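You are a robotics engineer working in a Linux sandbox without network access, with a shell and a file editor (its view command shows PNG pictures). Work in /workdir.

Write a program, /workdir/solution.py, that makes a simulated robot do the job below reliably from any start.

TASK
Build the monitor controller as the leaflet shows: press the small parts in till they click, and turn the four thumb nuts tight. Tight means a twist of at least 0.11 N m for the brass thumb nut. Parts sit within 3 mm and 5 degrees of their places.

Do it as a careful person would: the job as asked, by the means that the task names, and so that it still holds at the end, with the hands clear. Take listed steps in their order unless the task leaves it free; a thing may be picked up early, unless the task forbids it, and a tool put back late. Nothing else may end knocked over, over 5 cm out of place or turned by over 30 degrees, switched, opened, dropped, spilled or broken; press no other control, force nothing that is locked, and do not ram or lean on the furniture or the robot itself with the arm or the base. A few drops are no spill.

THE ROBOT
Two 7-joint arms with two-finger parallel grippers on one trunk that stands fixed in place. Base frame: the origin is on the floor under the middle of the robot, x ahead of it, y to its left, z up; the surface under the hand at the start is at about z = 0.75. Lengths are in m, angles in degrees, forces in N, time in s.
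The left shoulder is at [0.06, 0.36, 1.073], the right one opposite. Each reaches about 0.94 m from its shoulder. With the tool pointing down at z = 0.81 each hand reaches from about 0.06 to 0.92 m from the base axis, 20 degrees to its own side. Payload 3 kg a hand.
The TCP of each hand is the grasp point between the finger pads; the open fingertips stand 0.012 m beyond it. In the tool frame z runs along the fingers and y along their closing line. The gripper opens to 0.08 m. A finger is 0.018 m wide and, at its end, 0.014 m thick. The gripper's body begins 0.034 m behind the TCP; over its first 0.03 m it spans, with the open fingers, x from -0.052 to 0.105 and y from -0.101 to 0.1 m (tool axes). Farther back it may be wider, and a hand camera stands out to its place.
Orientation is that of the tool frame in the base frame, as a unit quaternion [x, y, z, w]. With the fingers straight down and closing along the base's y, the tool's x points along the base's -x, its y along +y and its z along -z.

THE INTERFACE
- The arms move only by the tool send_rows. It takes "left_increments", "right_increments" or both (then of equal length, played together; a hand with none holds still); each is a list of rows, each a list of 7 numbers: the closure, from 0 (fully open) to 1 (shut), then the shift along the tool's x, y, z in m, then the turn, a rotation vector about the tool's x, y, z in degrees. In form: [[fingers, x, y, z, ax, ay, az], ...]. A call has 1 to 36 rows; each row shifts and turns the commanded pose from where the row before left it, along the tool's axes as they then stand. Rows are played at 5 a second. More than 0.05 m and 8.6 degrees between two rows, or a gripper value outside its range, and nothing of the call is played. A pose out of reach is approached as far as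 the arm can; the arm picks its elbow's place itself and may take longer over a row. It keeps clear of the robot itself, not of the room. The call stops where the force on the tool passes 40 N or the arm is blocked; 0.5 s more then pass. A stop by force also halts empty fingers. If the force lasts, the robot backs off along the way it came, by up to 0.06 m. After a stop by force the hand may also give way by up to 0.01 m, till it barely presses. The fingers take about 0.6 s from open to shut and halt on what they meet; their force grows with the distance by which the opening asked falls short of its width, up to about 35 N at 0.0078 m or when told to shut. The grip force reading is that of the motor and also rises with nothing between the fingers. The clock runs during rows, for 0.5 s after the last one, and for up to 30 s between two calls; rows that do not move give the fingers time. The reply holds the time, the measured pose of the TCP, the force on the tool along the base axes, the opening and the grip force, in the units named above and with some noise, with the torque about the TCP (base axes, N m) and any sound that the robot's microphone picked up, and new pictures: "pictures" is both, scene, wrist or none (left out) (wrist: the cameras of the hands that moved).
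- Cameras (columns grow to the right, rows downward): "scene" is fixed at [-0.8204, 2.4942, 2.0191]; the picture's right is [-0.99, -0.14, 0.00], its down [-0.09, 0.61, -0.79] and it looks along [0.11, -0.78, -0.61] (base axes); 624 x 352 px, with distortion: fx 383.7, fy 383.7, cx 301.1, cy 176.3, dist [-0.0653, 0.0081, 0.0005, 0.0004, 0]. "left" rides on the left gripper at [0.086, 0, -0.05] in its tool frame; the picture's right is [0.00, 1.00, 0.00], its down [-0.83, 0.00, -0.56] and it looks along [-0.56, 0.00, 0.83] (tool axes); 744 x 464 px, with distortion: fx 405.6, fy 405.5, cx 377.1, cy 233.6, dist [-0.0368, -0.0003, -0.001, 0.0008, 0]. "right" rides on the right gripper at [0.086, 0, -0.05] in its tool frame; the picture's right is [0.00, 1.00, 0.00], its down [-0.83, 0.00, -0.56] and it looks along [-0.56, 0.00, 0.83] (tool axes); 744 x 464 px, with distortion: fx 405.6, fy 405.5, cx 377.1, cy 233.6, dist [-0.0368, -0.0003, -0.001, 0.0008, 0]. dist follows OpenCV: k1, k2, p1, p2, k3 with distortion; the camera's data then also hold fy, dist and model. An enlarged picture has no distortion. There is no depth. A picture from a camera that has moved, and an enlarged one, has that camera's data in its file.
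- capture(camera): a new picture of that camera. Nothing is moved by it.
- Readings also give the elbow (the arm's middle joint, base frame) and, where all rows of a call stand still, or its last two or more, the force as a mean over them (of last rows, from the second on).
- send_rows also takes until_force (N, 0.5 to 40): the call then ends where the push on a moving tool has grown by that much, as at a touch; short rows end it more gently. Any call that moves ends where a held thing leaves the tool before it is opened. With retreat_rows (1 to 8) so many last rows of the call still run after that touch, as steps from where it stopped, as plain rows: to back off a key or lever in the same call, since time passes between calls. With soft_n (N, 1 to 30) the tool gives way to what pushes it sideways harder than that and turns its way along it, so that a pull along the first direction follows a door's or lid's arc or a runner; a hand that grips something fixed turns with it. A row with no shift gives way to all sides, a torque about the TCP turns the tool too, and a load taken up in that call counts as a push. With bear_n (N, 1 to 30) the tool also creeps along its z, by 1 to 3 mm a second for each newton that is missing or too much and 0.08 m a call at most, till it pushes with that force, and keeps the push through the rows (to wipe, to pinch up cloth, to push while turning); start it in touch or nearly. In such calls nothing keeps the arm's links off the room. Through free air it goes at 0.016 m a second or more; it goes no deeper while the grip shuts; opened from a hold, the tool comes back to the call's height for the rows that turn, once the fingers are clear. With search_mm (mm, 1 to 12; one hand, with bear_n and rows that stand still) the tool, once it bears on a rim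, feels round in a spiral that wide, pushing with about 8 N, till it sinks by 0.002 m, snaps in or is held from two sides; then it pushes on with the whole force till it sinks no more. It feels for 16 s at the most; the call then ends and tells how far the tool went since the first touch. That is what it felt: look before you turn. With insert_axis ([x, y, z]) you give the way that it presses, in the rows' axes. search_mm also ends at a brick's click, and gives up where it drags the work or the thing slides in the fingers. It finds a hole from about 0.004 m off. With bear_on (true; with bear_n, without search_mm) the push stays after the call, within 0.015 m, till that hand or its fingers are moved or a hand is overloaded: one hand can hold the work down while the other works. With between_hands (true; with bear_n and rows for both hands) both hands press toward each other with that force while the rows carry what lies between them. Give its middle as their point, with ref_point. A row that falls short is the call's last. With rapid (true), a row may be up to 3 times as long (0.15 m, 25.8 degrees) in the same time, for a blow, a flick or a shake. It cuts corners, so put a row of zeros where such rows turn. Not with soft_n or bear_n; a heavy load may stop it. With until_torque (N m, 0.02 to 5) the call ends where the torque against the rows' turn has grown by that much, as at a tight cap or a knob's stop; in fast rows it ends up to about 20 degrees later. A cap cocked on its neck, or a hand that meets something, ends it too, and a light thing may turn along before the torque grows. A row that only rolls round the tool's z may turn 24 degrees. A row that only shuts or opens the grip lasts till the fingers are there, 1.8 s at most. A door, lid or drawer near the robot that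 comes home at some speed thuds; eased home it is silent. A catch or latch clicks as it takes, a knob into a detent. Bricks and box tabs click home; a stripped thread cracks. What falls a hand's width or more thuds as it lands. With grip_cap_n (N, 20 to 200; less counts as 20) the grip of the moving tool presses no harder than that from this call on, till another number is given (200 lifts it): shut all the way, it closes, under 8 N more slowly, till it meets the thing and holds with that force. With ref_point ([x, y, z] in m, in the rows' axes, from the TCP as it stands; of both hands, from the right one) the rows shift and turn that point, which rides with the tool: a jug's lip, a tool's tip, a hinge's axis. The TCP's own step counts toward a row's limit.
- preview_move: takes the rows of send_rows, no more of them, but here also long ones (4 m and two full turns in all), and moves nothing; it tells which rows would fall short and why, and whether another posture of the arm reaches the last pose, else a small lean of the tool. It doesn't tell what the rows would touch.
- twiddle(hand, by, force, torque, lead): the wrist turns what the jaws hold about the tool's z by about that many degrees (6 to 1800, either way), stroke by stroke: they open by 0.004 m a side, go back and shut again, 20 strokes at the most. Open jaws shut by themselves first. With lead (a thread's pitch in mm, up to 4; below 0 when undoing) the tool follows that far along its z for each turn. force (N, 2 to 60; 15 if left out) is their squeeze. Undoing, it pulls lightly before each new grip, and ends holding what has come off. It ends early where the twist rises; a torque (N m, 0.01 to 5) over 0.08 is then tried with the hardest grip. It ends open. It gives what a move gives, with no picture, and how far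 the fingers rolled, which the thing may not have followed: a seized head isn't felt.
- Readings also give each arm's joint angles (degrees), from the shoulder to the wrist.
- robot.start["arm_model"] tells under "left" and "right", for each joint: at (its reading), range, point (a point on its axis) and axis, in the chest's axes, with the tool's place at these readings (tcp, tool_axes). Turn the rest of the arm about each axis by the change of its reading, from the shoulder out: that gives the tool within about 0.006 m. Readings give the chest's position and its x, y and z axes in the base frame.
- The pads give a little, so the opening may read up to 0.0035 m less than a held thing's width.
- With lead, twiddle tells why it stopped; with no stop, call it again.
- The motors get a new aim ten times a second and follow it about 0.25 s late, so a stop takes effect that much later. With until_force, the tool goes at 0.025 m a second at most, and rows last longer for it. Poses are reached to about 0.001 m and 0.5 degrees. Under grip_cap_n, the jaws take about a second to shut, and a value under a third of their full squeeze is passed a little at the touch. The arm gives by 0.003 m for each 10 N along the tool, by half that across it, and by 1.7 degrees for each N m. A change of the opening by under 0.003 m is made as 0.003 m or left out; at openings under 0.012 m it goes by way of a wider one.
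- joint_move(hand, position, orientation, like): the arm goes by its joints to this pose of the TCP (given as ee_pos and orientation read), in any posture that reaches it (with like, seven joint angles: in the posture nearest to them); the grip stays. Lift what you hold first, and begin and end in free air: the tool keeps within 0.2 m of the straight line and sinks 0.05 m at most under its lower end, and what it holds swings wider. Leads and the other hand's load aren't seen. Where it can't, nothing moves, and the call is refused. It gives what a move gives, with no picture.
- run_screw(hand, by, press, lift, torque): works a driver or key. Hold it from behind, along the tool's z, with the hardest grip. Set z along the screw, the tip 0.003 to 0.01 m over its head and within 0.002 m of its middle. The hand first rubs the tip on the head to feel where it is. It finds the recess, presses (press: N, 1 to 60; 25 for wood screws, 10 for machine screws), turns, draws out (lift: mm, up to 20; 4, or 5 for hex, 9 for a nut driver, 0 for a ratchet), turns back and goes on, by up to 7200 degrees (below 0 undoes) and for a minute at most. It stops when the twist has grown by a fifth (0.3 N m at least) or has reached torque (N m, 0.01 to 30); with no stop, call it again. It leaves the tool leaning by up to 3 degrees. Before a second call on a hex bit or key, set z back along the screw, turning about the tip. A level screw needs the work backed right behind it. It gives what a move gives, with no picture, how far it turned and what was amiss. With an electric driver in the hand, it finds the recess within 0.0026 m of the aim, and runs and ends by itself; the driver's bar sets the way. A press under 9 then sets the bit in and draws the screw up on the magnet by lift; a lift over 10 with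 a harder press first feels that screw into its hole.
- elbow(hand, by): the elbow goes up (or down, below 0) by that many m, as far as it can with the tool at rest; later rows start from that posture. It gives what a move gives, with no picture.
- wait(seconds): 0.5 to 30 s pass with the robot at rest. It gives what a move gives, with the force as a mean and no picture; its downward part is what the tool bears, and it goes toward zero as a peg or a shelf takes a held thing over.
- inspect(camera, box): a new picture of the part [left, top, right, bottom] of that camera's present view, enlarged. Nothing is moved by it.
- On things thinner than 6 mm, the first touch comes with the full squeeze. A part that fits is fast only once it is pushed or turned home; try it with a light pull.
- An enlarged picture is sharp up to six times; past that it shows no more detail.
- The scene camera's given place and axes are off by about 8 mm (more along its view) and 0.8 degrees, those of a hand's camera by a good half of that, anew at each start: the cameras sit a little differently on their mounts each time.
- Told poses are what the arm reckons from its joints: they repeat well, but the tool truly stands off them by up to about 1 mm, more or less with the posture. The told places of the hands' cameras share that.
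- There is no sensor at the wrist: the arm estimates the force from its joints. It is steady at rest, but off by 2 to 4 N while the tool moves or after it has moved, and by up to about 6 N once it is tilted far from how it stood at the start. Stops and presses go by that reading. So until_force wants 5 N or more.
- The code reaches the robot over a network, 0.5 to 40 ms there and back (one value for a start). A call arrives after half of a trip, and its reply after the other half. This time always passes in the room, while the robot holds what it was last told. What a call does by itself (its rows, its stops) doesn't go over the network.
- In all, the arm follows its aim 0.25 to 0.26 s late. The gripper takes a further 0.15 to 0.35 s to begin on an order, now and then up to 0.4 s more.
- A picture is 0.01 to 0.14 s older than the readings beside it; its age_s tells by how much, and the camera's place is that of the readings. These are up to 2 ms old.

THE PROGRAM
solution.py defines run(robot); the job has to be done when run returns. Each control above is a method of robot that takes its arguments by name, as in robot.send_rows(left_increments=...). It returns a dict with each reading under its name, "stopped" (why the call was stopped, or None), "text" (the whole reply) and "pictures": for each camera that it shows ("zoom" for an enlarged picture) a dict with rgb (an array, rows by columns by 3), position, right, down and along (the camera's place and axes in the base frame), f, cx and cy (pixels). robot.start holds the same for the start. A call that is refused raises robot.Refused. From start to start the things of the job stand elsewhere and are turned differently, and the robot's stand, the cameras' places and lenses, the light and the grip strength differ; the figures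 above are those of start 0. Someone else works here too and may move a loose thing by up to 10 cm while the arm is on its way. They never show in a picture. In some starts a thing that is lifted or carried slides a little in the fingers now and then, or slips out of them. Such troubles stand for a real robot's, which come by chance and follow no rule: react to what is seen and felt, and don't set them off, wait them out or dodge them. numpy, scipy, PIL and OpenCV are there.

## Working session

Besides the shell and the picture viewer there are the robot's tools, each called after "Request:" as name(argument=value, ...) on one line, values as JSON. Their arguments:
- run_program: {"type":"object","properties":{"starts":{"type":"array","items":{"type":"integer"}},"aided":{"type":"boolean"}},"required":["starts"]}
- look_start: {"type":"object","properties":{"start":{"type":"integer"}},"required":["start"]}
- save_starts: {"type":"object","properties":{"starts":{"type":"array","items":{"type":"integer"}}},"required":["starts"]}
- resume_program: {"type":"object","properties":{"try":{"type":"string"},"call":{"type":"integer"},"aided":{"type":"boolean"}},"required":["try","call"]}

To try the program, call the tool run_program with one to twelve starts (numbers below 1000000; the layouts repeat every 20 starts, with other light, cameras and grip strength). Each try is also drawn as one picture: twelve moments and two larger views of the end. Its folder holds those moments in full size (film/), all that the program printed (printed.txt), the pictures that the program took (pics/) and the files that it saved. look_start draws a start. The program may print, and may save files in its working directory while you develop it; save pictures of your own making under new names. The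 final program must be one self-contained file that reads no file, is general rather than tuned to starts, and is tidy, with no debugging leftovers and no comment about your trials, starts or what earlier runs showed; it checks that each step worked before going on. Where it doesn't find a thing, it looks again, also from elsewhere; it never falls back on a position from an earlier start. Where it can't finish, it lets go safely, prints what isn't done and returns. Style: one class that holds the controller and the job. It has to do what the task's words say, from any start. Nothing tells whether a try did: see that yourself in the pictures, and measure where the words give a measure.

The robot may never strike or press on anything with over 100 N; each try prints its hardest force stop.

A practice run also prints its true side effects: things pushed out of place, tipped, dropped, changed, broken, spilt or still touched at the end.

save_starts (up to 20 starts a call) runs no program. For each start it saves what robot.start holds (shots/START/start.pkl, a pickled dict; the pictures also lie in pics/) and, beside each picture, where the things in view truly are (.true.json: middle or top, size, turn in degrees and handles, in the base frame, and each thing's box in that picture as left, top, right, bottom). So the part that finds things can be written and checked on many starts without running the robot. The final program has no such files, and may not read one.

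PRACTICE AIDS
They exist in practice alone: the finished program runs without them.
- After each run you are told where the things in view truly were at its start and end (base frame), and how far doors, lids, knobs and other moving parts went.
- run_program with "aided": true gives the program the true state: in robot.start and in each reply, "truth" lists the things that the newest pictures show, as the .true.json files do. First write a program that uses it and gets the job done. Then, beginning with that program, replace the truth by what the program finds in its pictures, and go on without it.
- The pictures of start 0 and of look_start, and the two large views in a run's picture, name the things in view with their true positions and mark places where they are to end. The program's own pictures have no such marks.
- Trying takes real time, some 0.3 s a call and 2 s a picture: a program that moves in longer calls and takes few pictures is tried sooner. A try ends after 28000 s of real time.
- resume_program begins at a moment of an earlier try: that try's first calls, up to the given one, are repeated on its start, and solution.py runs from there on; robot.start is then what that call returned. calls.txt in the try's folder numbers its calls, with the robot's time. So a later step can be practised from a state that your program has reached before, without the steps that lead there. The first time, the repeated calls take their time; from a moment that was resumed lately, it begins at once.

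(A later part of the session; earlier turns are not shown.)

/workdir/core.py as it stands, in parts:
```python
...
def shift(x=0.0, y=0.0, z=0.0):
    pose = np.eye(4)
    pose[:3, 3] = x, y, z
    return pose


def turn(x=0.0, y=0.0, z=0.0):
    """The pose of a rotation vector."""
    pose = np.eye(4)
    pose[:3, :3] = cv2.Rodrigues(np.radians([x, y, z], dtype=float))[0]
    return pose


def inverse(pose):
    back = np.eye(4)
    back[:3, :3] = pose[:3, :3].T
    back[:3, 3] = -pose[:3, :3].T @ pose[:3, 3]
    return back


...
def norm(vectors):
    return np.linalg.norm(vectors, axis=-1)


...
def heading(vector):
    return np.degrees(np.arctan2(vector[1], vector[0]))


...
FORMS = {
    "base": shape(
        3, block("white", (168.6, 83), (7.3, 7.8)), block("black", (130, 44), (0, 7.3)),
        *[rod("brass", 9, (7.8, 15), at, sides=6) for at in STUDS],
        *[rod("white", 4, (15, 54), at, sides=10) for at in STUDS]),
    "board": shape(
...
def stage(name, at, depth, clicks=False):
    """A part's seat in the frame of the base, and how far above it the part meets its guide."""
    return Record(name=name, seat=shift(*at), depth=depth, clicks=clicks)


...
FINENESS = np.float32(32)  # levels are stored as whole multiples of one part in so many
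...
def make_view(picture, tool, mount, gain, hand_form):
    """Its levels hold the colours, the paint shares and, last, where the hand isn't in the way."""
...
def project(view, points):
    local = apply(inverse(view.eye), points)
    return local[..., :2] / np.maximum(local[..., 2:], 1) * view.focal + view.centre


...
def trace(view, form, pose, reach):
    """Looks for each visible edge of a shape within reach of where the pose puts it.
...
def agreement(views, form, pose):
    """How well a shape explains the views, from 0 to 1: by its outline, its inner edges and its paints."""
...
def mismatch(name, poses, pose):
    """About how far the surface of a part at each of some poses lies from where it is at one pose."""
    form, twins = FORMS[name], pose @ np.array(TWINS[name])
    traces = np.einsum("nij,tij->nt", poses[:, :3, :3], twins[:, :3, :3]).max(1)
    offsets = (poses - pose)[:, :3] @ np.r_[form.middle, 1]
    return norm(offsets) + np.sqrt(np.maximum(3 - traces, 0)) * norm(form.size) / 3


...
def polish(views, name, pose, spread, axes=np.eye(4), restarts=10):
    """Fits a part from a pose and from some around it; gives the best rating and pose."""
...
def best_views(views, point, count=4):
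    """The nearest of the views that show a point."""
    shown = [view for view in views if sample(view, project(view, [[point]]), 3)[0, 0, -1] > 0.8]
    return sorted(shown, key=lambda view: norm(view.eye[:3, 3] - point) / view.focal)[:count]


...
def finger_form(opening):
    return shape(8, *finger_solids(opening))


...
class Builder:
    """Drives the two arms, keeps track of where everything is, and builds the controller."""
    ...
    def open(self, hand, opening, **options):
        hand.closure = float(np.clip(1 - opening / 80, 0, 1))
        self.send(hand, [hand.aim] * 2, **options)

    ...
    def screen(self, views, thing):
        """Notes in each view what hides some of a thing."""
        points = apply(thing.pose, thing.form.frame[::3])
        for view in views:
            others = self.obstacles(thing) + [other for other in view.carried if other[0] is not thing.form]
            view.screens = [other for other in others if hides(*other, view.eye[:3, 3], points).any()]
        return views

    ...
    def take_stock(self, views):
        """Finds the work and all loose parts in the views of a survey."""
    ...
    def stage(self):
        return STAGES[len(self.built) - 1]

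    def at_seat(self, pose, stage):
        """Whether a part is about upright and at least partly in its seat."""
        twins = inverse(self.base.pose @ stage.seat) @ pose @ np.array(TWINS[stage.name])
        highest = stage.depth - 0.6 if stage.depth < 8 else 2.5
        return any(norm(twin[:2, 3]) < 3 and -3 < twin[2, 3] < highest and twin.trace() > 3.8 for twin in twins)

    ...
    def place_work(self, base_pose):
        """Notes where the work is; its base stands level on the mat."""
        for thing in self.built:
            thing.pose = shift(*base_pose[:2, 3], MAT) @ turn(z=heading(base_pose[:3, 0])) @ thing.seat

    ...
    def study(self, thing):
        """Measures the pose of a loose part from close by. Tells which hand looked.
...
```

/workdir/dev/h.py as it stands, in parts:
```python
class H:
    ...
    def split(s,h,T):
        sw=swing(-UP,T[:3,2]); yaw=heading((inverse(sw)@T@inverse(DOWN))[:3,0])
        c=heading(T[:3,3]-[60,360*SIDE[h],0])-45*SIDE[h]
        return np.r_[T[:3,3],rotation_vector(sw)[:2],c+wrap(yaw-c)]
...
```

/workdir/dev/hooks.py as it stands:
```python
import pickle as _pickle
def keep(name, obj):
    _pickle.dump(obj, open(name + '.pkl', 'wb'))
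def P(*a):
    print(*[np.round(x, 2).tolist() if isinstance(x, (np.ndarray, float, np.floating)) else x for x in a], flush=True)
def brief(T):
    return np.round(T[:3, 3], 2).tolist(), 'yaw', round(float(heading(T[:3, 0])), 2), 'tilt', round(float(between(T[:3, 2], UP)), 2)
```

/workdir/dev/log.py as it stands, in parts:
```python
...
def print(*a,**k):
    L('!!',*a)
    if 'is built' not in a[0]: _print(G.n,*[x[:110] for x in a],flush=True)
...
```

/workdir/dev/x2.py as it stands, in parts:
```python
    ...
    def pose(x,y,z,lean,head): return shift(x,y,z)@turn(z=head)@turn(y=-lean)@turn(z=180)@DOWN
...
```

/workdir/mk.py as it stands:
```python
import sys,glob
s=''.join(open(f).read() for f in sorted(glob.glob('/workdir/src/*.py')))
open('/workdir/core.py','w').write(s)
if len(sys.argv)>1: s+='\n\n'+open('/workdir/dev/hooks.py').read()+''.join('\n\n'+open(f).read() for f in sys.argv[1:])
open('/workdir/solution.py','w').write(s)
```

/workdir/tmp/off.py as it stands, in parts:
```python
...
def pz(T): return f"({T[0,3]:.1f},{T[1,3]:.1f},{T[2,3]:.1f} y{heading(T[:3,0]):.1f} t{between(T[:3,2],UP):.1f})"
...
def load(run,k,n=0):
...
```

```bash
cd /workdir; ls runs/067_start161; ls runs/067_start161/pics | grep png | wc -l; ls runs/067_start161/pics | grep png | sed -n '95,200p' | tr '\n' ' '; grep -n inspect runs/067_start161/calls.txt | awk '{print $1}' | cut -d: -f1 | tr '\n' ' '
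```

```text
calls.txt
film
film.png
pics
printed.txt
solution.py
205
512_zoom.png 515_zoom.png 516_zoom.png 520_zoom.png 521_zoom.png 529_zoom.png 530_zoom.png 535_zoom.png 538_zoom.png 543_zoom.png 549_zoom.png 555_zoom.png 556_zoom.png 559_zoom.png 560_zoom.png 568_zoom.png 569_zoom.png 575_zoom.png 578_zoom.png 583_zoom.png 588_zoom.png 593_zoom.png 594_zoom.png 597_zoom.png 598_zoom.png 606_zoom.png 607_zoom.png 615_zoom.png 618_zoom.png 623_zoom.png 628_zoom.png 632_zoom.png 633_zoom.png 636_zoom.png 637_zoom.png 645_zoom.png 646_zoom.png 657_zoom.png 659_zoom.png 662_zoom.png 664_zoom.png 671_zoom.png 674_zoom.png 678_zoom.png 680_zoom.png 683_zoom.png 686_zoom.png 693_zoom.png 695_zoom.png 698_zoom.png 700_zoom.png 706_zoom.png 708_zoom.png 711_zoom.png 713_zoom.png 719_zoom.png 721_zoom.png 724_zoom.png 726_zoom.png 731_zoom.png 733_zoom.png 736_zoom.png 738_zoom.png 744_zoom.png 746_zoom.png 749_zoom.png 751_zoom.png 756_zoom.png 758_zoom.png 761_zoom.png 763_zoom.png 769_zoom.png 771_zoom.png 774_zoom.png 776_zoom.png 782_zoom.png 785_zoom.png 788_zoom.png 790_zoom.png 795_zoom.png 798_zoom.png 801_zoom.png 803_zoom.png 809_zoom.png 811_zoom.png 814_zoom.png 816_zoom.png 821_zoom.png 823_zoom.png 826_zoom.png 829_zoom.png 834_zoom.png 836_zoom.png 839_zoom.png 842_zoom.png 848_zoom.png 850_zoom.png 853_zoom.png 855_zoom.png 861_zoom.png 863_zoom.png 866_zoom.png 868_zoom.png 873_zoom.png 875_zoom.png 878_zoom.png 5 10 14 16 19 21 26 28 31 33 40 43 46 49 55 60 66 67 70 71 80 81 87 90 95 100 103 104 107 108 124 127 134 139 145 150 152 166 167 170 171 190 195 199 205 220 223 233 238 242 247 249 264 265 268 269 290 293 306 311 317 323 325 337 338 341 342 356 359 366 371 377 382 384 400 401 404 405 420 423 427 432 436 437 440 441 449 450 455 458 462 467 470 471 474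 475 483 484 489 492 497 502 508 509 512 513 521 522 528 531 535 540 545 546 549 550 558 559 566 569 574 579 583 584 587 588 596 597 607 609 612 614 621 624 628 630 632 635 642 644 647 649 655 657 660 662 667 669 672 674 679 681 684 686 691 693 696 698 703 705 708 710 715 717 720 722 728 731 734 736 741 743 746 748 754 756 759 761 766 768 771 773 778 780 783 786 792 794 797 799 804 806 809 811 816 818 821 823 828 830 834 836 
```

View /workdir/runs/067_start161/film.png

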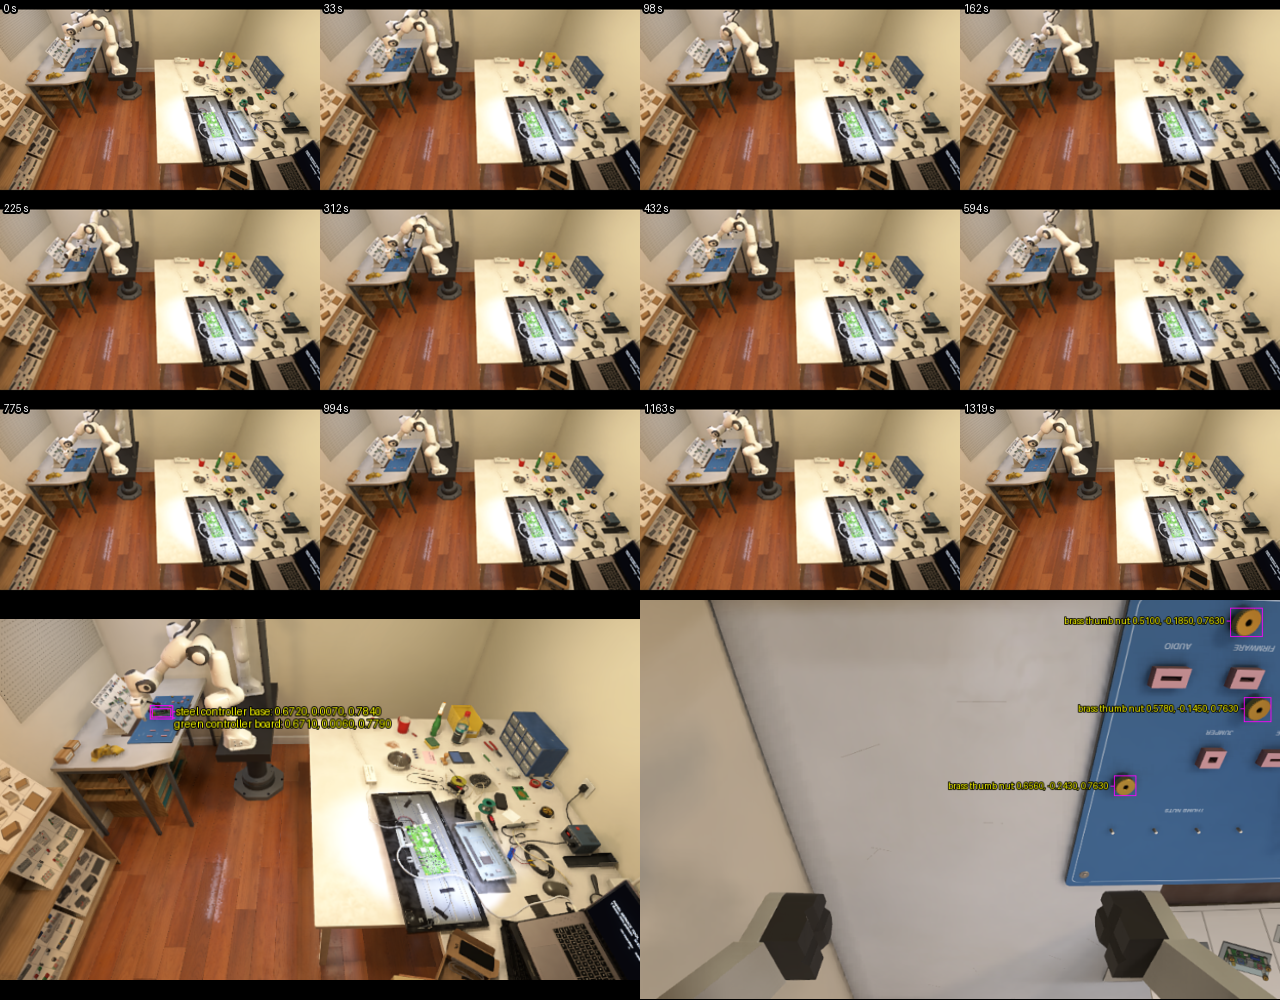

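```bash
cd /workdir; cat tmp/off.py; cat tmp/mont.py; cat runs/067_start161/pics/646_zoom.json | head -40; python3 - <<'E'
import cv2,numpy as np
ims=[cv2.rotate(cv2.imread(f'/workdir/runs/067_start161/pics/{n}_zoom.png'),cv2.ROTATE_180) for n in (636,645,646,693,695,680)]
print([i.shape for i in ims])
ims=[cv2.resize(i,(744,464)) for i in ims]
cv2.imwrite('/workdir/tmp/m161.png',np.vstack([np.hstack(ims[k:k+2]) for k in (0,2,4)]))
E
```

```text
import sys,glob,pickle,time; sys.path.insert(0,'/workdir')
from core import *
np.set_printoptions(precision=2,suppress=True)
def pz(T): return f"({T[0,3]:.1f},{T[1,3]:.1f},{T[2,3]:.1f} y{heading(T[:3,0]):.1f} t{between(T[:3,2],UP):.1f})"
def tz(T): return f"({T[0,3]:.0f},{T[1,3]:.0f},{T[2,3]:.0f} y{wrap(sum(roll(1,T))):.0f} lean{between(T[:3,2],-UP):.0f})"
def load(run,k,n=0):
    S=pickle.load(open(sorted(glob.glob(f'/workdir/runs/{run}/s{k:02d}_*.pkl'),key=lambda f:int(f.split('_')[-1][:-4]))[n],'rb'))
    b=Builder(Record(start=pickle.load(open('/workdir/shots/0/start.pkl','rb'))))
    for h,x in zip(b.hands,S['hands']): h.aim,h.mount,h.gain,h.closure=x['aim'],x['mount'],x['gain'],x['closure']
    mk=lambda t:Record(form=FORMS[t['name']],**{'score':.5,**t})
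    b.built=[mk(t) for t in S['built']]; b.base=b.built[0]; b.loose=[mk(t) for t in S['loose']]; b.mat,b.leaflet,b.surveys=S['mat'],S['leaflet'],S['surveys']
    b.place_work(b.base.pose)
    b.fixtures=[(MAT_FORM,shift(z=-1.5)@b.mat),(LEAFLET_FORM,b.leaflet),*[(f,b.mat) for f in MAT_FITTINGS]]
    return b
import sys,cv2,numpy as np
def mont(files,out,cols=2,scale=1.0,rot=False):
    ims=[cv2.imread(f) if isinstance(f,str) else f for f in files]
    if rot: ims=[cv2.rotate(i,cv2.ROTATE_180) for i in ims]
    ims=[cv2.resize(i,None,fx=scale,fy=scale,interpolation=cv2.INTER_AREA if scale<1 else cv2.INTER_CUBIC) for i in ims]
    h=max(i.shape[0] for i in ims);w=max(i.shape[1] for i in ims)
    rows=(len(ims)+cols-1)//cols
    M=np.zeros((rows*h,cols*w,3),np.uint8)
    for k,i in enumerate(ims):
        M[k//cols*h:k//cols*h+i.shape[0],k%cols*w:k%cols*w+i.shape[1]]=i
    cv2.imwrite(out,M)
if __name__=='__main__':
    mont(sys.argv[4:],sys.argv[1],int(sys.argv[2]),float(sys.argv[3]))
{"position": [0.7518, 0.0358, 0.8956], "right": [0.3442, -0.9389, -0.0058], "down": [-0.7769, -0.2882, 0.5597], "along": [-0.5272, -0.1881, -0.8287], "f": 383.0, "cx": 377.1, "cy": 231.6, "age_s": 0.046}[(462, 744, 3), (462, 744, 3), (462, 744, 3), (462, 744, 3), (462, 744, 3), (462, 744, 3)]
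```

View /workdir/tmp/m161.png

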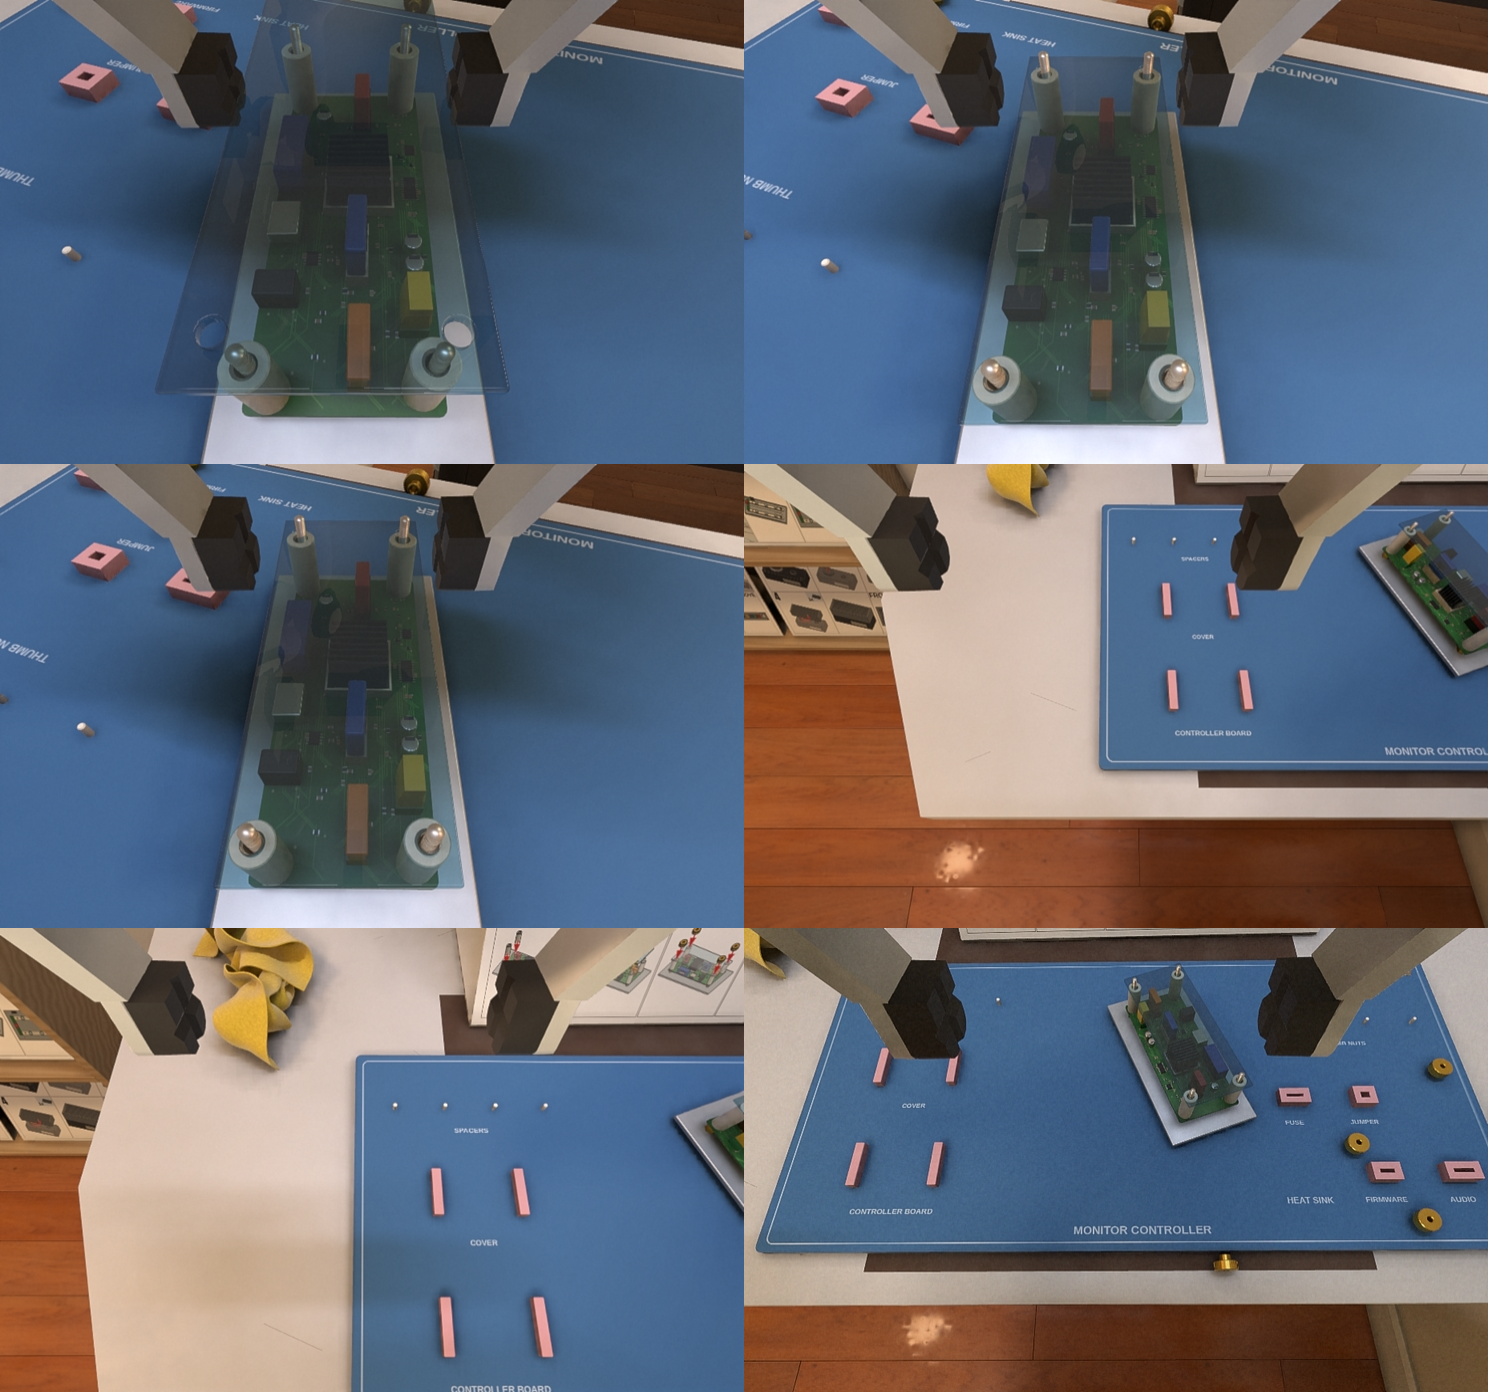

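```bash
cd /workdir; grep -h "confirm cover" runs/06[0-6]_start*/log.txt | cut -c1-170; python3 mk.py dev/log.py
```

```text
 615 confirm cover 0.45 (671.9,5.6,800.8 y19.7 t0.0) moved [0.2, 0.0, -0.8] [0.0, 0.0, -0.4] truth[0.1, 0.4, 0.7] y-160.0 t0
 640 confirm cover 0.44 (661.0,6.7,800.6 y37.1 t0.3) moved [-0.2, 0.1, -1.0] [0.2, 0.3, -0.0] truth[-0.0, 1.3, 0.9] y-143.0 t0
 682 confirm cover 0.4 (591.9,122.9,801.2 y-54.0 t0.4) moved [0.2, 0.1, -0.4] [0.4, -0.1, -0.1] truth[0.1, 1.1, 0.3] y-54.0 t0
 696 confirm cover 0.38 (698.0,-55.2,801.4 y-90.1 t0.3) moved [-0.2, -0.0, -0.2] [0.1, 0.3, 0.1] truth[-0.0, 0.3, 0.1] y-90.0 t0
 649 confirm cover 0.47 (560.9,-50.9,800.9 y95.3 t0.1) moved [0.1, 0.1, -0.7] [-0.0, -0.1, 0.3] truth[0.1, 0.9, 0.6] y-85.0 t0
 694 confirm cover 0.46 (640.5,127.6,800.8 y-148.7 t0.4) moved [0.3, -0.1, -0.8] [-0.4, 0.0, -0.0] truth[0.5, -0.7, 0.7] y-149.0 t0
 679 confirm cover 0.44 (712.0,118.2,800.0 y12.5 t0.3) moved [-0.1, 0.1, -1.6] [0.2, -0.2, -0.5] truth[-0.0, -0.2, 1.5] y13.0 t0
 722 confirm cover 0.45 (711.8,118.0,801.7 y12.8 t0.4) moved [-0.1, -0.0, 0.1] [0.4, 0.1, -0.3] truth[0.2, -0.0, -0.2] y13.0 t0
 697 confirm cover 0.38 (691.7,12.6,801.0 y-88.4 t0.3) moved [0.2, -0.0, -0.6] [0.1, -0.3, -0.1] truth[0.3, 0.4, 0.5] y-88.0 t0
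 599 confirm cover 0.52 (570.3,86.2,801.2 y87.1 t0.2) moved [0.2, 0.1, -0.4] [0.1, -0.2, -0.0] truth[-0.3, 0.8, 0.3] y-93.0 t0
 609 confirm cover 0.45 (551.8,-9.0,800.3 y90.4 t0.3) moved [0.1, 0.0, -1.3] [-0.2, -0.2, 0.4] truth[0.2, 0.0, 1.2] y-90.0 t0
 606 confirm cover 0.46 (569.3,54.5,801.4 y-132.4 t0.2) moved [-0.1, -0.2, -0.2] [0.0, -0.2, 0.4] truth[-0.3, -0.5, 0.1] y-133.0 t0
 559 confirm cover 0.47 (577.7,132.3,801.0 y-46.5 t0.1) moved [-0.0, 0.0, -0.6] [-0.0, 0.1, 0.0] truth[-0.7, 0.7, 0.5] y-46.0 t0
 693 confirm cover 0.47 (592.9,10.2,800.8 y-89.4 t0.2) moved [-0.1, 0.0, -0.8] [-0.1, 0.1, 0.0] truth[0.1, 0.8, 0.7] y-89.0 t0
 767 confirm cover 0.49 (700.8,21.7,801.1 y-96.4 t0.1) moved [0.1, 0.0, -0.5] [0.0, -0.1, -0.1] truth[0.2, 0.3, 0.4] y-96.0 t0
 578 confirm cover 0.5 (605.5,64.5,800.3 y-100.2 t0.4) moved [-0.3, 0.1, -1.3] [-0.1, 0.4, 0.0] truth[0.5, 0.5, 1.2] y-100.0 t0
 755 confirm cover 0.52 (669.2,69.5,800.6 y80.8 t0.1) moved [0.1, 0.2, -1.0] [-0.0, -0.0, 0.0] truth[0.8, 0.5, 0.9] y-99.0 t0
 728 confirm cover 0.5 (616.3,33.0,800.9 y33.0 t0.2) moved [-0.1, 0.0, -0.7] [0.2, -0.0, -0.1] truth[-0.3, 0.0, 0.6] y33.0 t0
 652 confirm cover 0.42 (696.9,69.6,800.8 y-41.2 t0.2) moved [0.0, -0.1, -0.8] [-0.2, 0.0, -0.2] truth[0.1, -0.6, 0.7] y-41.0 t0
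 654 confirm cover 0.38 (723.2,107.5,803.7 y-2.9 t0.4) moved [0.1, -0.0, 2.1] [-0.2, 0.3, -0.1] truth[-0.2, -0.5, -2.2] y-3.0 t0
1213 confirm cover 0.44 (672.0,7.8,800.7 y21.6 t0.2) moved [-0.1, 0.1, -0.9] [0.2, 0.1, 0.2] truth[1.0, 0.2, 0.8] y-159.0 t0
1298 confirm cover 0.49 (591.8,10.0,800.6 y-89.3 t0.2) moved [-0.0, 0.0, -1.0] [-0.2, 0.1, 0.1] truth[0.2, 0.0, 0.9] y-89.0 t0
1566 confirm cover 0.4 (712.8,118.5,800.6 y13.7 t0.8) moved [0.1, -0.2, -1.0] [-0.1, -0.8, 0.2] truth[0.3, -0.5, 0.9] y14.0 t0
1114 confirm cover 0.41 (616.0,34.7,800.0 y34.0 t0.5) moved [0.2, -0.0, -1.6] [-0.4, 0.3, 0.0] truth[1.0, 0.3, 1.5] y-146.0 t0
1232 confirm cover 0.4 (692.0,12.8,800.9 y-88.1 t0.1) moved [-0.1, 0.1, -0.7] [0.0, 0.1, -0.0] truth[-0.0, 0.2, 0.6] y-88.0 t0
 821 confirm cover 0.51 (551.4,-10.6,801.4 y90.1 t0.1) moved [-0.1, -0.2, -0.2] [-0.0, 0.1, 0.1] truth[-0.4, 0.6, 0.1] y-90.0 t0
 636 confirm cover 0.44 (673.0,5.2,801.1 y19.8 t0.2) moved [0.0, 0.2, -0.5] [0.1, 0.1, 0.1] truth[1.0, 0.8, 0.4] y-160.0 t0
 668 confirm cover 0.42 (591.7,122.0,802.0 y-53.2 t0.6) moved [0.2, 0.1, 0.4] [0.6, 0.2, 0.1] truth[0.3, 1.1, -0.5] y-53.0 t0
 604 confirm cover 0.44 (577.8,132.5,800.8 y-46.2 t0.5) moved [-0.1, -0.2, -0.8] [-0.5, 0.0, 0.1] truth[-0.8, -1.5, 0.7] y-46.0 t0
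 619 confirm cover 0.42 (561.0,-50.3,801.5 y95.6 t0.3) moved [0.2, 0.1, -0.1] [0.1, -0.3, -0.1] truth[-0.0, 0.3, 0.0] y-84.0 t0
 709 confirm cover 0.47 (700.5,21.8,801.2 y-96.8 t0.1) moved [0.0, 0.2, -0.4] [0.1, 0.1, -0.2] truth[0.5, 1.2, 0.3] y-97.0 t0
 695 confirm cover 0.41 (712.2,119.0,800.2 y13.1 t0.3) moved [-0.0, -0.1, -1.4] [-0.1, -0.3, -0.1] truth[-1.1, -1.0, 1.3] y13.0 t0
 677 confirm cover 0.42 (702.4,77.2,800.6 y-33.6 t0.4) moved [-0.2, -0.2, -1.0] [-0.4, 0.1, -0.0] truth[-1.4, -0.2, 0.9] y-34.0 t0
 666 confirm cover 0.39 (728.3,101.9,801.9 y-5.7 t0.6) moved [-0.1, -0.1, 0.3] [-0.3, -0.5, -0.2] truth[-0.3, 0.1, -0.4] y-6.0 t0
 657 confirm cover 0.38 (692.4,12.9,799.5 y-88.0 t1.4) moved [0.5, 0.3, -2.1] [-1.3, -0.7, 0.2] truth[0.6, -0.9, 2.0] y-88.0 t0
 703 confirm cover 0.42 (692.8,12.6,802.7 y-88.0 t0.4) moved [0.1, -0.1, 1.1] [0.4, 0.0, 0.2] truth[0.2, -0.6, -1.2] y-88.0 t0
 609 confirm cover 0.45 (660.5,6.9,801.0 y36.5 t0.2) moved [-0.2, 0.0, -0.6] [0.2, 0.0, -0.4] truth[0.5, 0.1, 0.5] y-144.0 t0
 929 confirm cover 0.42 (697.1,-54.9,801.4 y-90.4 t0.3) moved [0.1, -0.1, -0.2] [0.2, -0.1, 0.3] truth[-0.1, -0.1, 0.1] y-90.0 t0
 682 confirm cover 0.47 (568.5,54.8,800.6 y-133.0 t0.2) moved [0.0, 0.2, -1.0] [0.0, 0.2, -0.1] truth[0.5, 0.2, 0.9] y-133.0 t0
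 671 confirm cover 0.44 (590.9,11.6,800.6 y-90.3 t0.3) moved [-0.0, 0.1, -1.0] [-0.3, 0.1, 0.0] truth[0.1, 0.4, 0.9] y-90.0 t0
 688 confirm cover 0.51 (641.5,128.2,800.6 y-146.7 t0.2) moved [0.2, 0.1, -1.0] [-0.1, 0.2, 0.3] truth[0.5, -0.2, 0.9] y-147.0 t0
 715 confirm cover 0.42 (605.0,63.0,800.8 y-100.4 t0.2) moved [0.1, 0.1, -0.8] [-0.2, -0.1, 0.1] truth[-0.0, 1.0, 0.7] y-100.0 t0
 618 confirm cover 0.4 (668.6,68.2,801.3 y80.7 t0.0) moved [-0.0, -0.2, -0.3] [-0.0, 0.0, -0.1] truth[0.4, 0.8, 0.2] y-99.0 t0
 682 confirm cover 0.44 (615.6,34.0,800.7 y34.0 t0.2) moved [0.1, -0.1, -0.9] [-0.2, 0.1, 0.3] truth[0.4, -0.0, 0.8] y-146.0 t0
 665 confirm cover 0.49 (570.2,85.7,801.2 y86.8 t0.1) moved [-0.0, -0.0, -0.4] [-0.1, 0.0, -0.0] truth[-0.2, 1.3, 0.3] y-93.0 t0
 647 confirm cover 0.46 (622.0,-30.1,800.3 y53.6 t0.5) moved [-0.1, 0.2, -1.3] [-0.2, 0.5, -0.1] truth[0.0, 2.1, 1.2] y-126.0 t0
```

Request:
run_program(starts=[161,176], aided=true)

```text
start 161: the program ran to its end; ended at 1664 s after 823 calls; force stops 0; side effects: none; picture: runs/068_start161/film.png
truly, at the start (base frame, m): steel controller base middle [0.673, 0.005, 0.784], turned -160.0 degrees; green controller board middle [0.552, 0.199, 0.77], turned 29.0 degrees; white spacer middle [0.81, 0.375, 0.764], turned 125.0 degrees; white spacer middle [0.767, 0.442, 0.764], turned -54.0 degrees; white spacer middle [0.769, 0.117, 0.771], turned -109.0 degrees; white spacer middle [0.638, 0.117, 0.771], turned 130.0 degrees; clear cover middle [0.666, 0.26, 0.767], turned -90.0 degrees; red firmware module middle [0.636, -0.135, 0.76], turned -121.0 degrees; blue audio module middle [0.758, -0.204, 0.76], turned 12.0 degrees; yellow voltage jumper middle [0.769, -0.125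, 0.761], turned 12.0 degrees; brass thumb nut middle [0.656, -0.243, 0.763], turned 81.0 degrees; blue kit board middle [0.648, 0.045, 0.758], turned -90.0 degrees; leaflet middle [0.947, 0.038, 0.883], turned -89.0 degrees
truly, at the end (base frame, m): steel controller base middle [0.671, 0.003, 0.784], turned -160.0 degrees; green controller board middle [0.671, 0.004, 0.779], turned 20.0 degrees; white spacer middle [0.739, 0.005, 0.788], turned 85.0 degrees; white spacer middle [0.723, 0.046, 0.788], turned -151.0 degrees; white spacer middle [0.604, 0.002, 0.788], turned -116.0 degrees; white spacer middle [0.62, -0.04, 0.788], turned 119.0 degrees; clear cover middle [0.671, 0.003, 0.803], turned -159.0 degrees; red firmware module middle [0.626, -0.008, 0.786], turned -160.0 degrees; blue audio module middle [0.689, 0.013, 0.786], turned -160.0 degrees; orange fuse middle [0.721, 0.026, 0.784], turned 19.0 degrees; yellow voltage jumper middle [0.704, 0.037, 0.786], turned 20.0 degrees; brass thumb nut middle [0.722, 0.046, 0.811], turned -165.0 degrees; brass thumb nut middle [0.738, 0.005, 0.811], turned 93.0 degrees; yellow cloth middle [0.904, 0.472, 0.772], its own corners [[0.794, 0.441, 0.751], [0.917, 0.436, 0.751], [0.948, 0.553, 0.751], [0.875, 0.418, 0.772]], 18% lying open; blue kit board middle [0.648, 0.045, 0.758], turned -90.0 degrees
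 823 END built 15 of 15 sim 1663.6 real 2118

start 176: the program ran to its end; ended at 2034 s after 1011 calls; force stops 0; side effects: none; picture: runs/068_start176/film.png
truly, at the start (base frame, m): steel controller base middle [0.762, 0.096, 0.784], turned 177.0 degrees; green controller board middle [0.566, 0.322, 0.768], turned -59.0 degrees; white spacer middle [0.663, 0.319, 0.771], turned -159.0 degrees; white spacer middle [0.676, 0.457, 0.764], turned 37.0 degrees; white spacer middle [0.655, 0.001, 0.771], turned 170.0 degrees; white spacer middle [0.67, 0.203, 0.771], turned -5.0 degrees; clear cover middle [0.716, 0.31, 0.767], turned -90.0 degrees; black heat sink middle [0.53, 0.207, 0.763], turned 10.0 degrees; red firmware module middle [0.719, -0.107, 0.76], turned -161.0 degrees; blue audio module middle [0.565, -0.125, 0.76], turned 47.0 degrees; orange fuse middle [0.541, -0.055, 0.76], turned -46.0 degrees; yellow voltage jumper middle [0.8, -0.201, 0.761], turned -159.0 degrees; brass thumb nut middle [0.868, -0.009, 0.758], turned 88.0 degrees; brass thumb nut middle [0.771, -0.164, 0.763], turned -174.0 degrees; brass thumb nut middle [0.633, -0.206, 0.763], turned -119.0 degrees; brass thumb nut middle [0.672, -0.187, 0.763], turned -123.0 degrees
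truly, at the end (base frame, m): steel controller base middle [0.724, 0.105, 0.784], turned 178.0 degrees; green controller board middle [0.723, 0.104, 0.779], turned -2.0 degrees; white spacer middle [0.662, 0.129, 0.788], turned -172.0 degrees; white spacer middle [0.788, 0.125, 0.788], turned 51.0 degrees; white spacer middle [0.786, 0.081, 0.788], turned -158.0 degrees; white spacer middle [0.66, 0.085, 0.788], turned -25.0 degrees; clear cover middle [0.724, 0.105, 0.803], turned -2.0 degrees; black heat sink middle [0.712, 0.108, 0.784], turned -2.0 degrees; orange fuse middle [0.777, 0.107, 0.784], turned 178.0 degrees; yellow voltage jumper middle [0.767, 0.123, 0.786], turned 178.0 degrees; brass thumb nut middle [0.788, 0.125, 0.811], turned 66.0 degrees; brass thumb nut middle [0.786, 0.081, 0.811], turned -171.0 degrees; blue kit board middle [0.698, 0.095, 0.758], turned -90.0 degrees
120 Trouble with the heat sink: the heat sink isn't where it was seen
155 Trouble with the heat sink: the heat sink isn't where it was seen
873 Trouble with the nut: stopped in row 4 (right hand): the held thing left the tool; the commanded pose is now t
1011 END built 15 of 15 sim 2034.3 real 2556
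```

```bash
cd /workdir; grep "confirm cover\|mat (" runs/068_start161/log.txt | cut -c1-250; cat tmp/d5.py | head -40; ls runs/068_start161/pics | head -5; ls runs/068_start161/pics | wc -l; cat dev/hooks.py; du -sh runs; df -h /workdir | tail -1
```

```text
  33 mat (648.1,44.4,757.0 y0.0 t0.0) leaflet (207.3,-6.9,-6.9 y0.9 t27.0) [([86.5, -5.4, -56.8], [0.9, 0.89, 0.87]), ([82.6, 0.1, -54.3], [0.97, 0.94, 0.91])]
 599 confirm cover 0.48 (670.8,4.2,801.4 y20.2 t0.2) moved [0.1, -0.1, -0.2] [-0.2, -0.0, 0.0] truth[1.2, 0.8, 0.1] y-160.0 t0
from bench import *
def view_at(b,run,n,h):
    zs=sorted(glob.glob(f'/workdir/runs/{run}/pics/*_zoom.json'),key=lambda f:int(f.split('/')[-1].split('_')[0]))
    z=zs[sum('inspect' in l and int(l.split()[0])<=n for l in open(f'/workdir/runs/{run}/calls.txt'))-1]
    nominal=Builder(Record(start=pickle.load(open('/workdir/shots/0/start.pkl','rb')))).hands[h]
    p=json.load(open(z)); p['rgb']=np.array(Image.open(z[:-4]+'png').convert('RGB')); H=b.hands[h]
    eye=shift(*1000*np.array(p['position'])); eye[:3,:3]=Rotation.from_matrix(np.transpose([p[a] for a in('right','down','along')])).as_matrix()
    v=make_view(p,eye@inverse(nominal.mount),H.mount,H.gain,finger_form(16)); v.carried=[]; return v
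if __name__=='__main__':
    run='061_start85'; b=load(run,12); v0,v1=view_at(b,run,636,1),view_at(b,run,640,1)
    P=placed(v0.tool@DOWN,[530.7,113.4,845.8]); s,P=polish([v0],'nut',P,[.7,.3,.5,.7,2,.7],v0.tool,restarts=0); hold=inverse(v0.tool)@P; print(s,hold[:3,3])
    P=v1.tool@hold
    for sp,r in (([.7,.3,.5,.7,2,.7],4),([0.2, 0.3, 3, 0.5, 1, 0.5],8),([3,.5,3,1,8,1],24)):
        s,Q=polish([v1],'nut',P,sp,v1.tool,restarts=r); print(round(s,2),(inverse(v1.tool)@Q)[:3,3],pz(Q))
000_left.json
000_left.png
000_right.json
000_right.png
000_scene.json
348
import pickle as _pickle
def keep(name, obj):
    _pickle.dump(obj, open(name + '.pkl', 'wb'))
def P(*a):
    print(*[np.round(x, 2).tolist() if isinstance(x, (np.ndarray, float, np.floating)) else x for x in a], flush=True)
def brief(T):
    return np.round(T[:3, 3], 2).tolist(), 'yaw', round(float(heading(T[:3, 0])), 2), 'tilt', round(float(between(T[:3, 2], UP)), 2)
9.9G	runs
/dev/vda        252G   12G   70G  14% /
```

```bash
cd /workdir/tmp; cat bench.py | head -8; cat > cv.py <<'E'
from bench import *
NOM=Builder(Record(start=pickle.load(open('/workdir/shots/0/start.pkl','rb'))))
def zooms(run):
    zs=sorted(glob.glob(f'/workdir/runs/{run}/pics/*_zoom.json'),key=lambda f:int(f.split('/')[-1].split('_')[0]))
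    ns=[int(l.split()[0]) for l in open(f'/workdir/runs/{run}/calls.txt') if 'inspect' in l]
    return dict(zip(ns,zs))
def vat(b,run,n,h,width=80):
    z=zooms(run)[n]; p=json.load(open(z)); p['rgb']=np.array(Image.open(z[:-4]+'png').convert('RGB')); H=b.hands[h]
    eye=shift(*1000*np.array(p['position'])); eye[:3,:3]=Rotation.from_matrix(np.transpose([p[a] for a in('right','down','along')])).as_matrix()
    v=make_view(p,eye@inverse(NOM.hands[h].mount),H.mount,H.gain,finger_form(width)); v.carried=[]; return v
def ov(views,items,out):
    ims=[]
    for v in views:
        im=np.clip(v.levels[0][...,2::-1]*(1.4/FINENESS),0,255).astype(np.uint8).copy()
        for F,Q in items:
            f=trace(v,F,Q,max(.4,2*norm(Q[:3,3]-v.eye[:3,3])/v.focal))
            for p,s in zip(project(v,f[:,:3]),f[:,7]): cv2.circle(im,tuple(np.round(p*16).astype(int)),18,(0,int(255*s),int(255*(1-s))),-1,cv2.LINE_AA,4)
        ims.append(cv2.rotate(im,cv2.ROTATE_180))
    cv2.imwrite(out,np.hstack(ims))
if __name__=='__main__':
    b=load('068_start161',11); run='067_start161'; print({n:z.split('/')[-1][:3] for n,z in zooms(run).items() if 580<n<680})
    b.place_work(shift(672,6.5,757)@turn(z=heading(b.base.pose[:3,0])))
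    for n in (587,588,596):
        v=vat(b,run,n,0,50); s,P=polish(b.screen([v],b.base),'base',b.base.pose,[4,4,.05,.03,.03,4],restarts=0); print(n,s,pz(P),agreement([v],FORMS['base'],P))
    b.place_work(P); st=b.stage(); th=Record(name='cover',form=FORMS['cover'],pose=b.base.pose@st.seat); b.loose=[t for t in b.loose if t.name!='cover']
    v=b.screen([vat(b,run,597,0,50)],th)
    s,Q=polish(v,'cover',th.pose,[.3,.3,3,1,1,1],restarts=6); print(s,pz(Q),pz(th.pose),mismatch('cover',Q[None],th.pose),agreement(v,th.form,Q),agreement(v,th.form,th.pose))
    ov(v*1,[(th.form,Q),(b.base.form,b.base.pose)],'o1.png')
E
python3 cv.py
```

```text
from off import *
import json,re,os
from PIL import Image
KEYS={'base':'base','board':'green con','heat sink':'sink','red module':'red f','blue module':'blue a','fuse':'fuse','jumper':'jumper','spacer':'spacer','cover':'cover','nut':'nut'}
def layout(s):
    out=[]
    for f in glob.glob(f'/workdir/shots/{s%20}/pics/*.true.json'):
        d=json.load(open(f)); d=d if isinstance(d,list) else d.get('things',d.get('truth'))
{583: '632', 584: '633', 587: '636', 588: '637', 596: '645', 597: '646', 607: '657', 609: '659', 612: '662', 614: '664', 621: '671', 624: '674', 628: '678', 630: '680', 632: '683', 635: '686', 642: '693', 644: '695', 647: '698', 649: '700', 655: '706', 657: '708', 660: '711', 662: '713', 667: '719', 669: '721', 672: '724', 674: '726', 679: '731'}
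587 0.34647108325471887 (670.2,7.1,757.0 y20.1 t0.0) [0.28 0.3  0.41]
588 0.3877366969313688 (670.1,7.1,757.0 y20.1 t0.0) [0.32 0.3  0.48]
596 0.4791048650589096 (669.7,7.1,757.0 y20.1 t0.0) [0.45 0.26 0.6 ]
0.4030644405483719 (670.3,7.3,798.7 y20.2 t1.6) (669.7,7.1,801.6 y20.1 t0.0) [4.41] [0.33 0.   0.92] [0.16 0.   0.91]
```

```bash
cd /workdir/tmp; cat > cv2_.py <<'E'
from cv import *
b=load('068_start161',11); run='067_start161'; Z=zooms(run); ns=[n for n in Z if n>597]
for n in ns[:20]:
    p=json.load(open(Z[n])); print(n,p['position'],p['f'])
b.place_work(shift(669.7,7.1,757)@turn(z=20.1)); st=b.stage()
b.loose=[t for t in b.loose if t.name!='cover']+[Record(name='cover',form=FORMS['cover'],pose=b.base.pose@st.seat,score=.5)]
sv=[vat(b,run,n,k//4) for k,n in enumerate(ns[:8])]
b.failures=1; b.phantoms=[]
b.take_stock(sv); print(pz(b.base.pose),[(t.name,pz(t.pose),round(t.score,2)) for t in b.loose])
E
python3 cv2_.py
```

```text
607 [0.4386, 0.4265, 1.0666] 383.0
609 [0.5882, 0.4265, 1.0359] 383.0
612 [0.5882, 0.2065, 1.037] 383.0
614 [0.4381, 0.2066, 1.0665] 383.0
621 [0.436, -0.1399, 1.07] 383.0
624 [0.5855, -0.1404, 1.0398] 383.0
628 [0.5694, 0.0587, 1.0412] 383.0
630 [0.4349, 0.0697, 1.071] 383.0
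632 [0.5329, 0.0043, 0.9983] 614.0
635 [0.6035, -0.1149, 0.9969] 611.7
642 [0.4185, 0.3621, 1.0933] 383.0
644 [0.5687, 0.3618, 1.0629] 383.0
647 [0.5684, 0.1419, 1.0636] 383.0
649 [0.4182, 0.1422, 1.093] 383.0
655 [0.4149, -0.205, 1.0967] 383.0
657 [0.5655, -0.205, 1.0663] 383.0
660 [0.5647, 0.0049, 1.0677] 383.0
662 [0.4151, 0.0046, 1.0976] 383.0
667 [0.4036, 0.3531, 1.0922] 383.0
669 [0.5543, 0.3533, 1.062] 383.0
(670.4,5.6,757.0 y19.5 t0.0) [('cover', '(670.5,6.6,801.6 y19.8 t1.0)', np.float64(0.39)), ('nut', '(577.7,-145.5,756.8 y7.7 t0.3)', np.float64(0.83)), ('nut', '(655.7,-243.5,756.8 y9.0 t0.1)', np.float64(0.82)), ('nut', '(509.8,-185.5,756.7 y-1.4 t0.3)', np.float64(0.71)), ('nut', '(484.1,-20.3,759.3 y-89.4 t90.4)', np.float64(0.6))]
```

```bash
cd /workdir/tmp; cat >> cv2_.py <<'E'
th=[t for t in b.loose if t.name=='cover'][0]
vs=b.screen([vat(b,run,632,1),vat(b,run,635,1)],th)
b.views_of=lambda t:vs
import core
_p=core.polish
def lp(*a,**k):
    r=_p(*a,**k); print('  polish',a[1],pz(a[2]),'->',round(r[0],2),pz(r[1])); return r
core.polish=lp
b.study(th); print(pz(th.pose),b.at_seat(th.pose,st))
ov(vs,[(th.form,th.pose)],'o1.png')
s,Q=_p(vs,'cover',b.base.pose@st.seat,[3,3,.3,.2,.2,3],restarts=4); print('seat',s,pz(Q),agreement(vs,th.form,Q))
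for k in (1,2,3):
    sv=[vat(b,run,n,j//4) for j,n in enumerate(ns[2+8*k:10+8*k])]
    near=best_views(sv,Q[:3,3]); s,R=_p(near,'cover',b.base.pose@st.seat,[1,1,1,2,2,2],restarts=0); print('survey',k,s,pz(R),agreement(near,th.form,R))
E
python3 cv2_.py | tail -12
```

```text
667 [0.4036, 0.3531, 1.0922] 383.0
669 [0.5543, 0.3533, 1.062] 383.0
(670.4,5.6,757.0 y19.5 t0.0) [('cover', '(670.5,6.6,801.6 y19.8 t1.0)', np.float64(0.39)), ('nut', '(577.7,-145.5,756.8 y7.7 t0.3)', np.float64(0.83)), ('nut', '(655.7,-243.5,756.8 y9.0 t0.1)', np.float64(0.82)), ('nut', '(509.8,-185.5,756.7 y-1.4 t0.3)', np.float64(0.71)), ('nut', '(484.1,-20.3,759.3 y-89.4 t90.4)', np.float64(0.6))]
  polish cover (670.5,6.6,801.6 y19.8 t1.0) -> 0.39 (672.5,7.0,800.0 y19.0 t2.8)
  polish cover (670.4,6.6,757.0 y19.8 t0.0) -> 0.03 (670.4,6.6,757.0 y19.8 t0.0)
  polish cover (670.4,6.6,765.0 y19.8 t0.0) -> 0.39 (673.7,7.2,765.0 y20.7 t0.1)
  polish cover (673.7,7.2,765.0 y20.7 t0.1) -> 0.4 (673.8,7.3,765.1 y20.7 t0.2)
(673.8,7.3,765.1 y20.7 t0.2) False
seat 0.39632211710360077 (672.2,5.5,801.5 y20.1 t0.0) [0.31 0.   0.78]
survey 1 0.3871481212219243 (671.0,5.5,801.5 y19.5 t0.5) [0.29 0.   0.79]
survey 2 0.37853676119953605 (670.8,5.3,801.5 y19.4 t0.5) [0.29 0.   0.76]
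survey 3 0.3735885996626144 (670.8,5.1,801.5 y19.5 t0.6) [0.29 0.   0.73]
```

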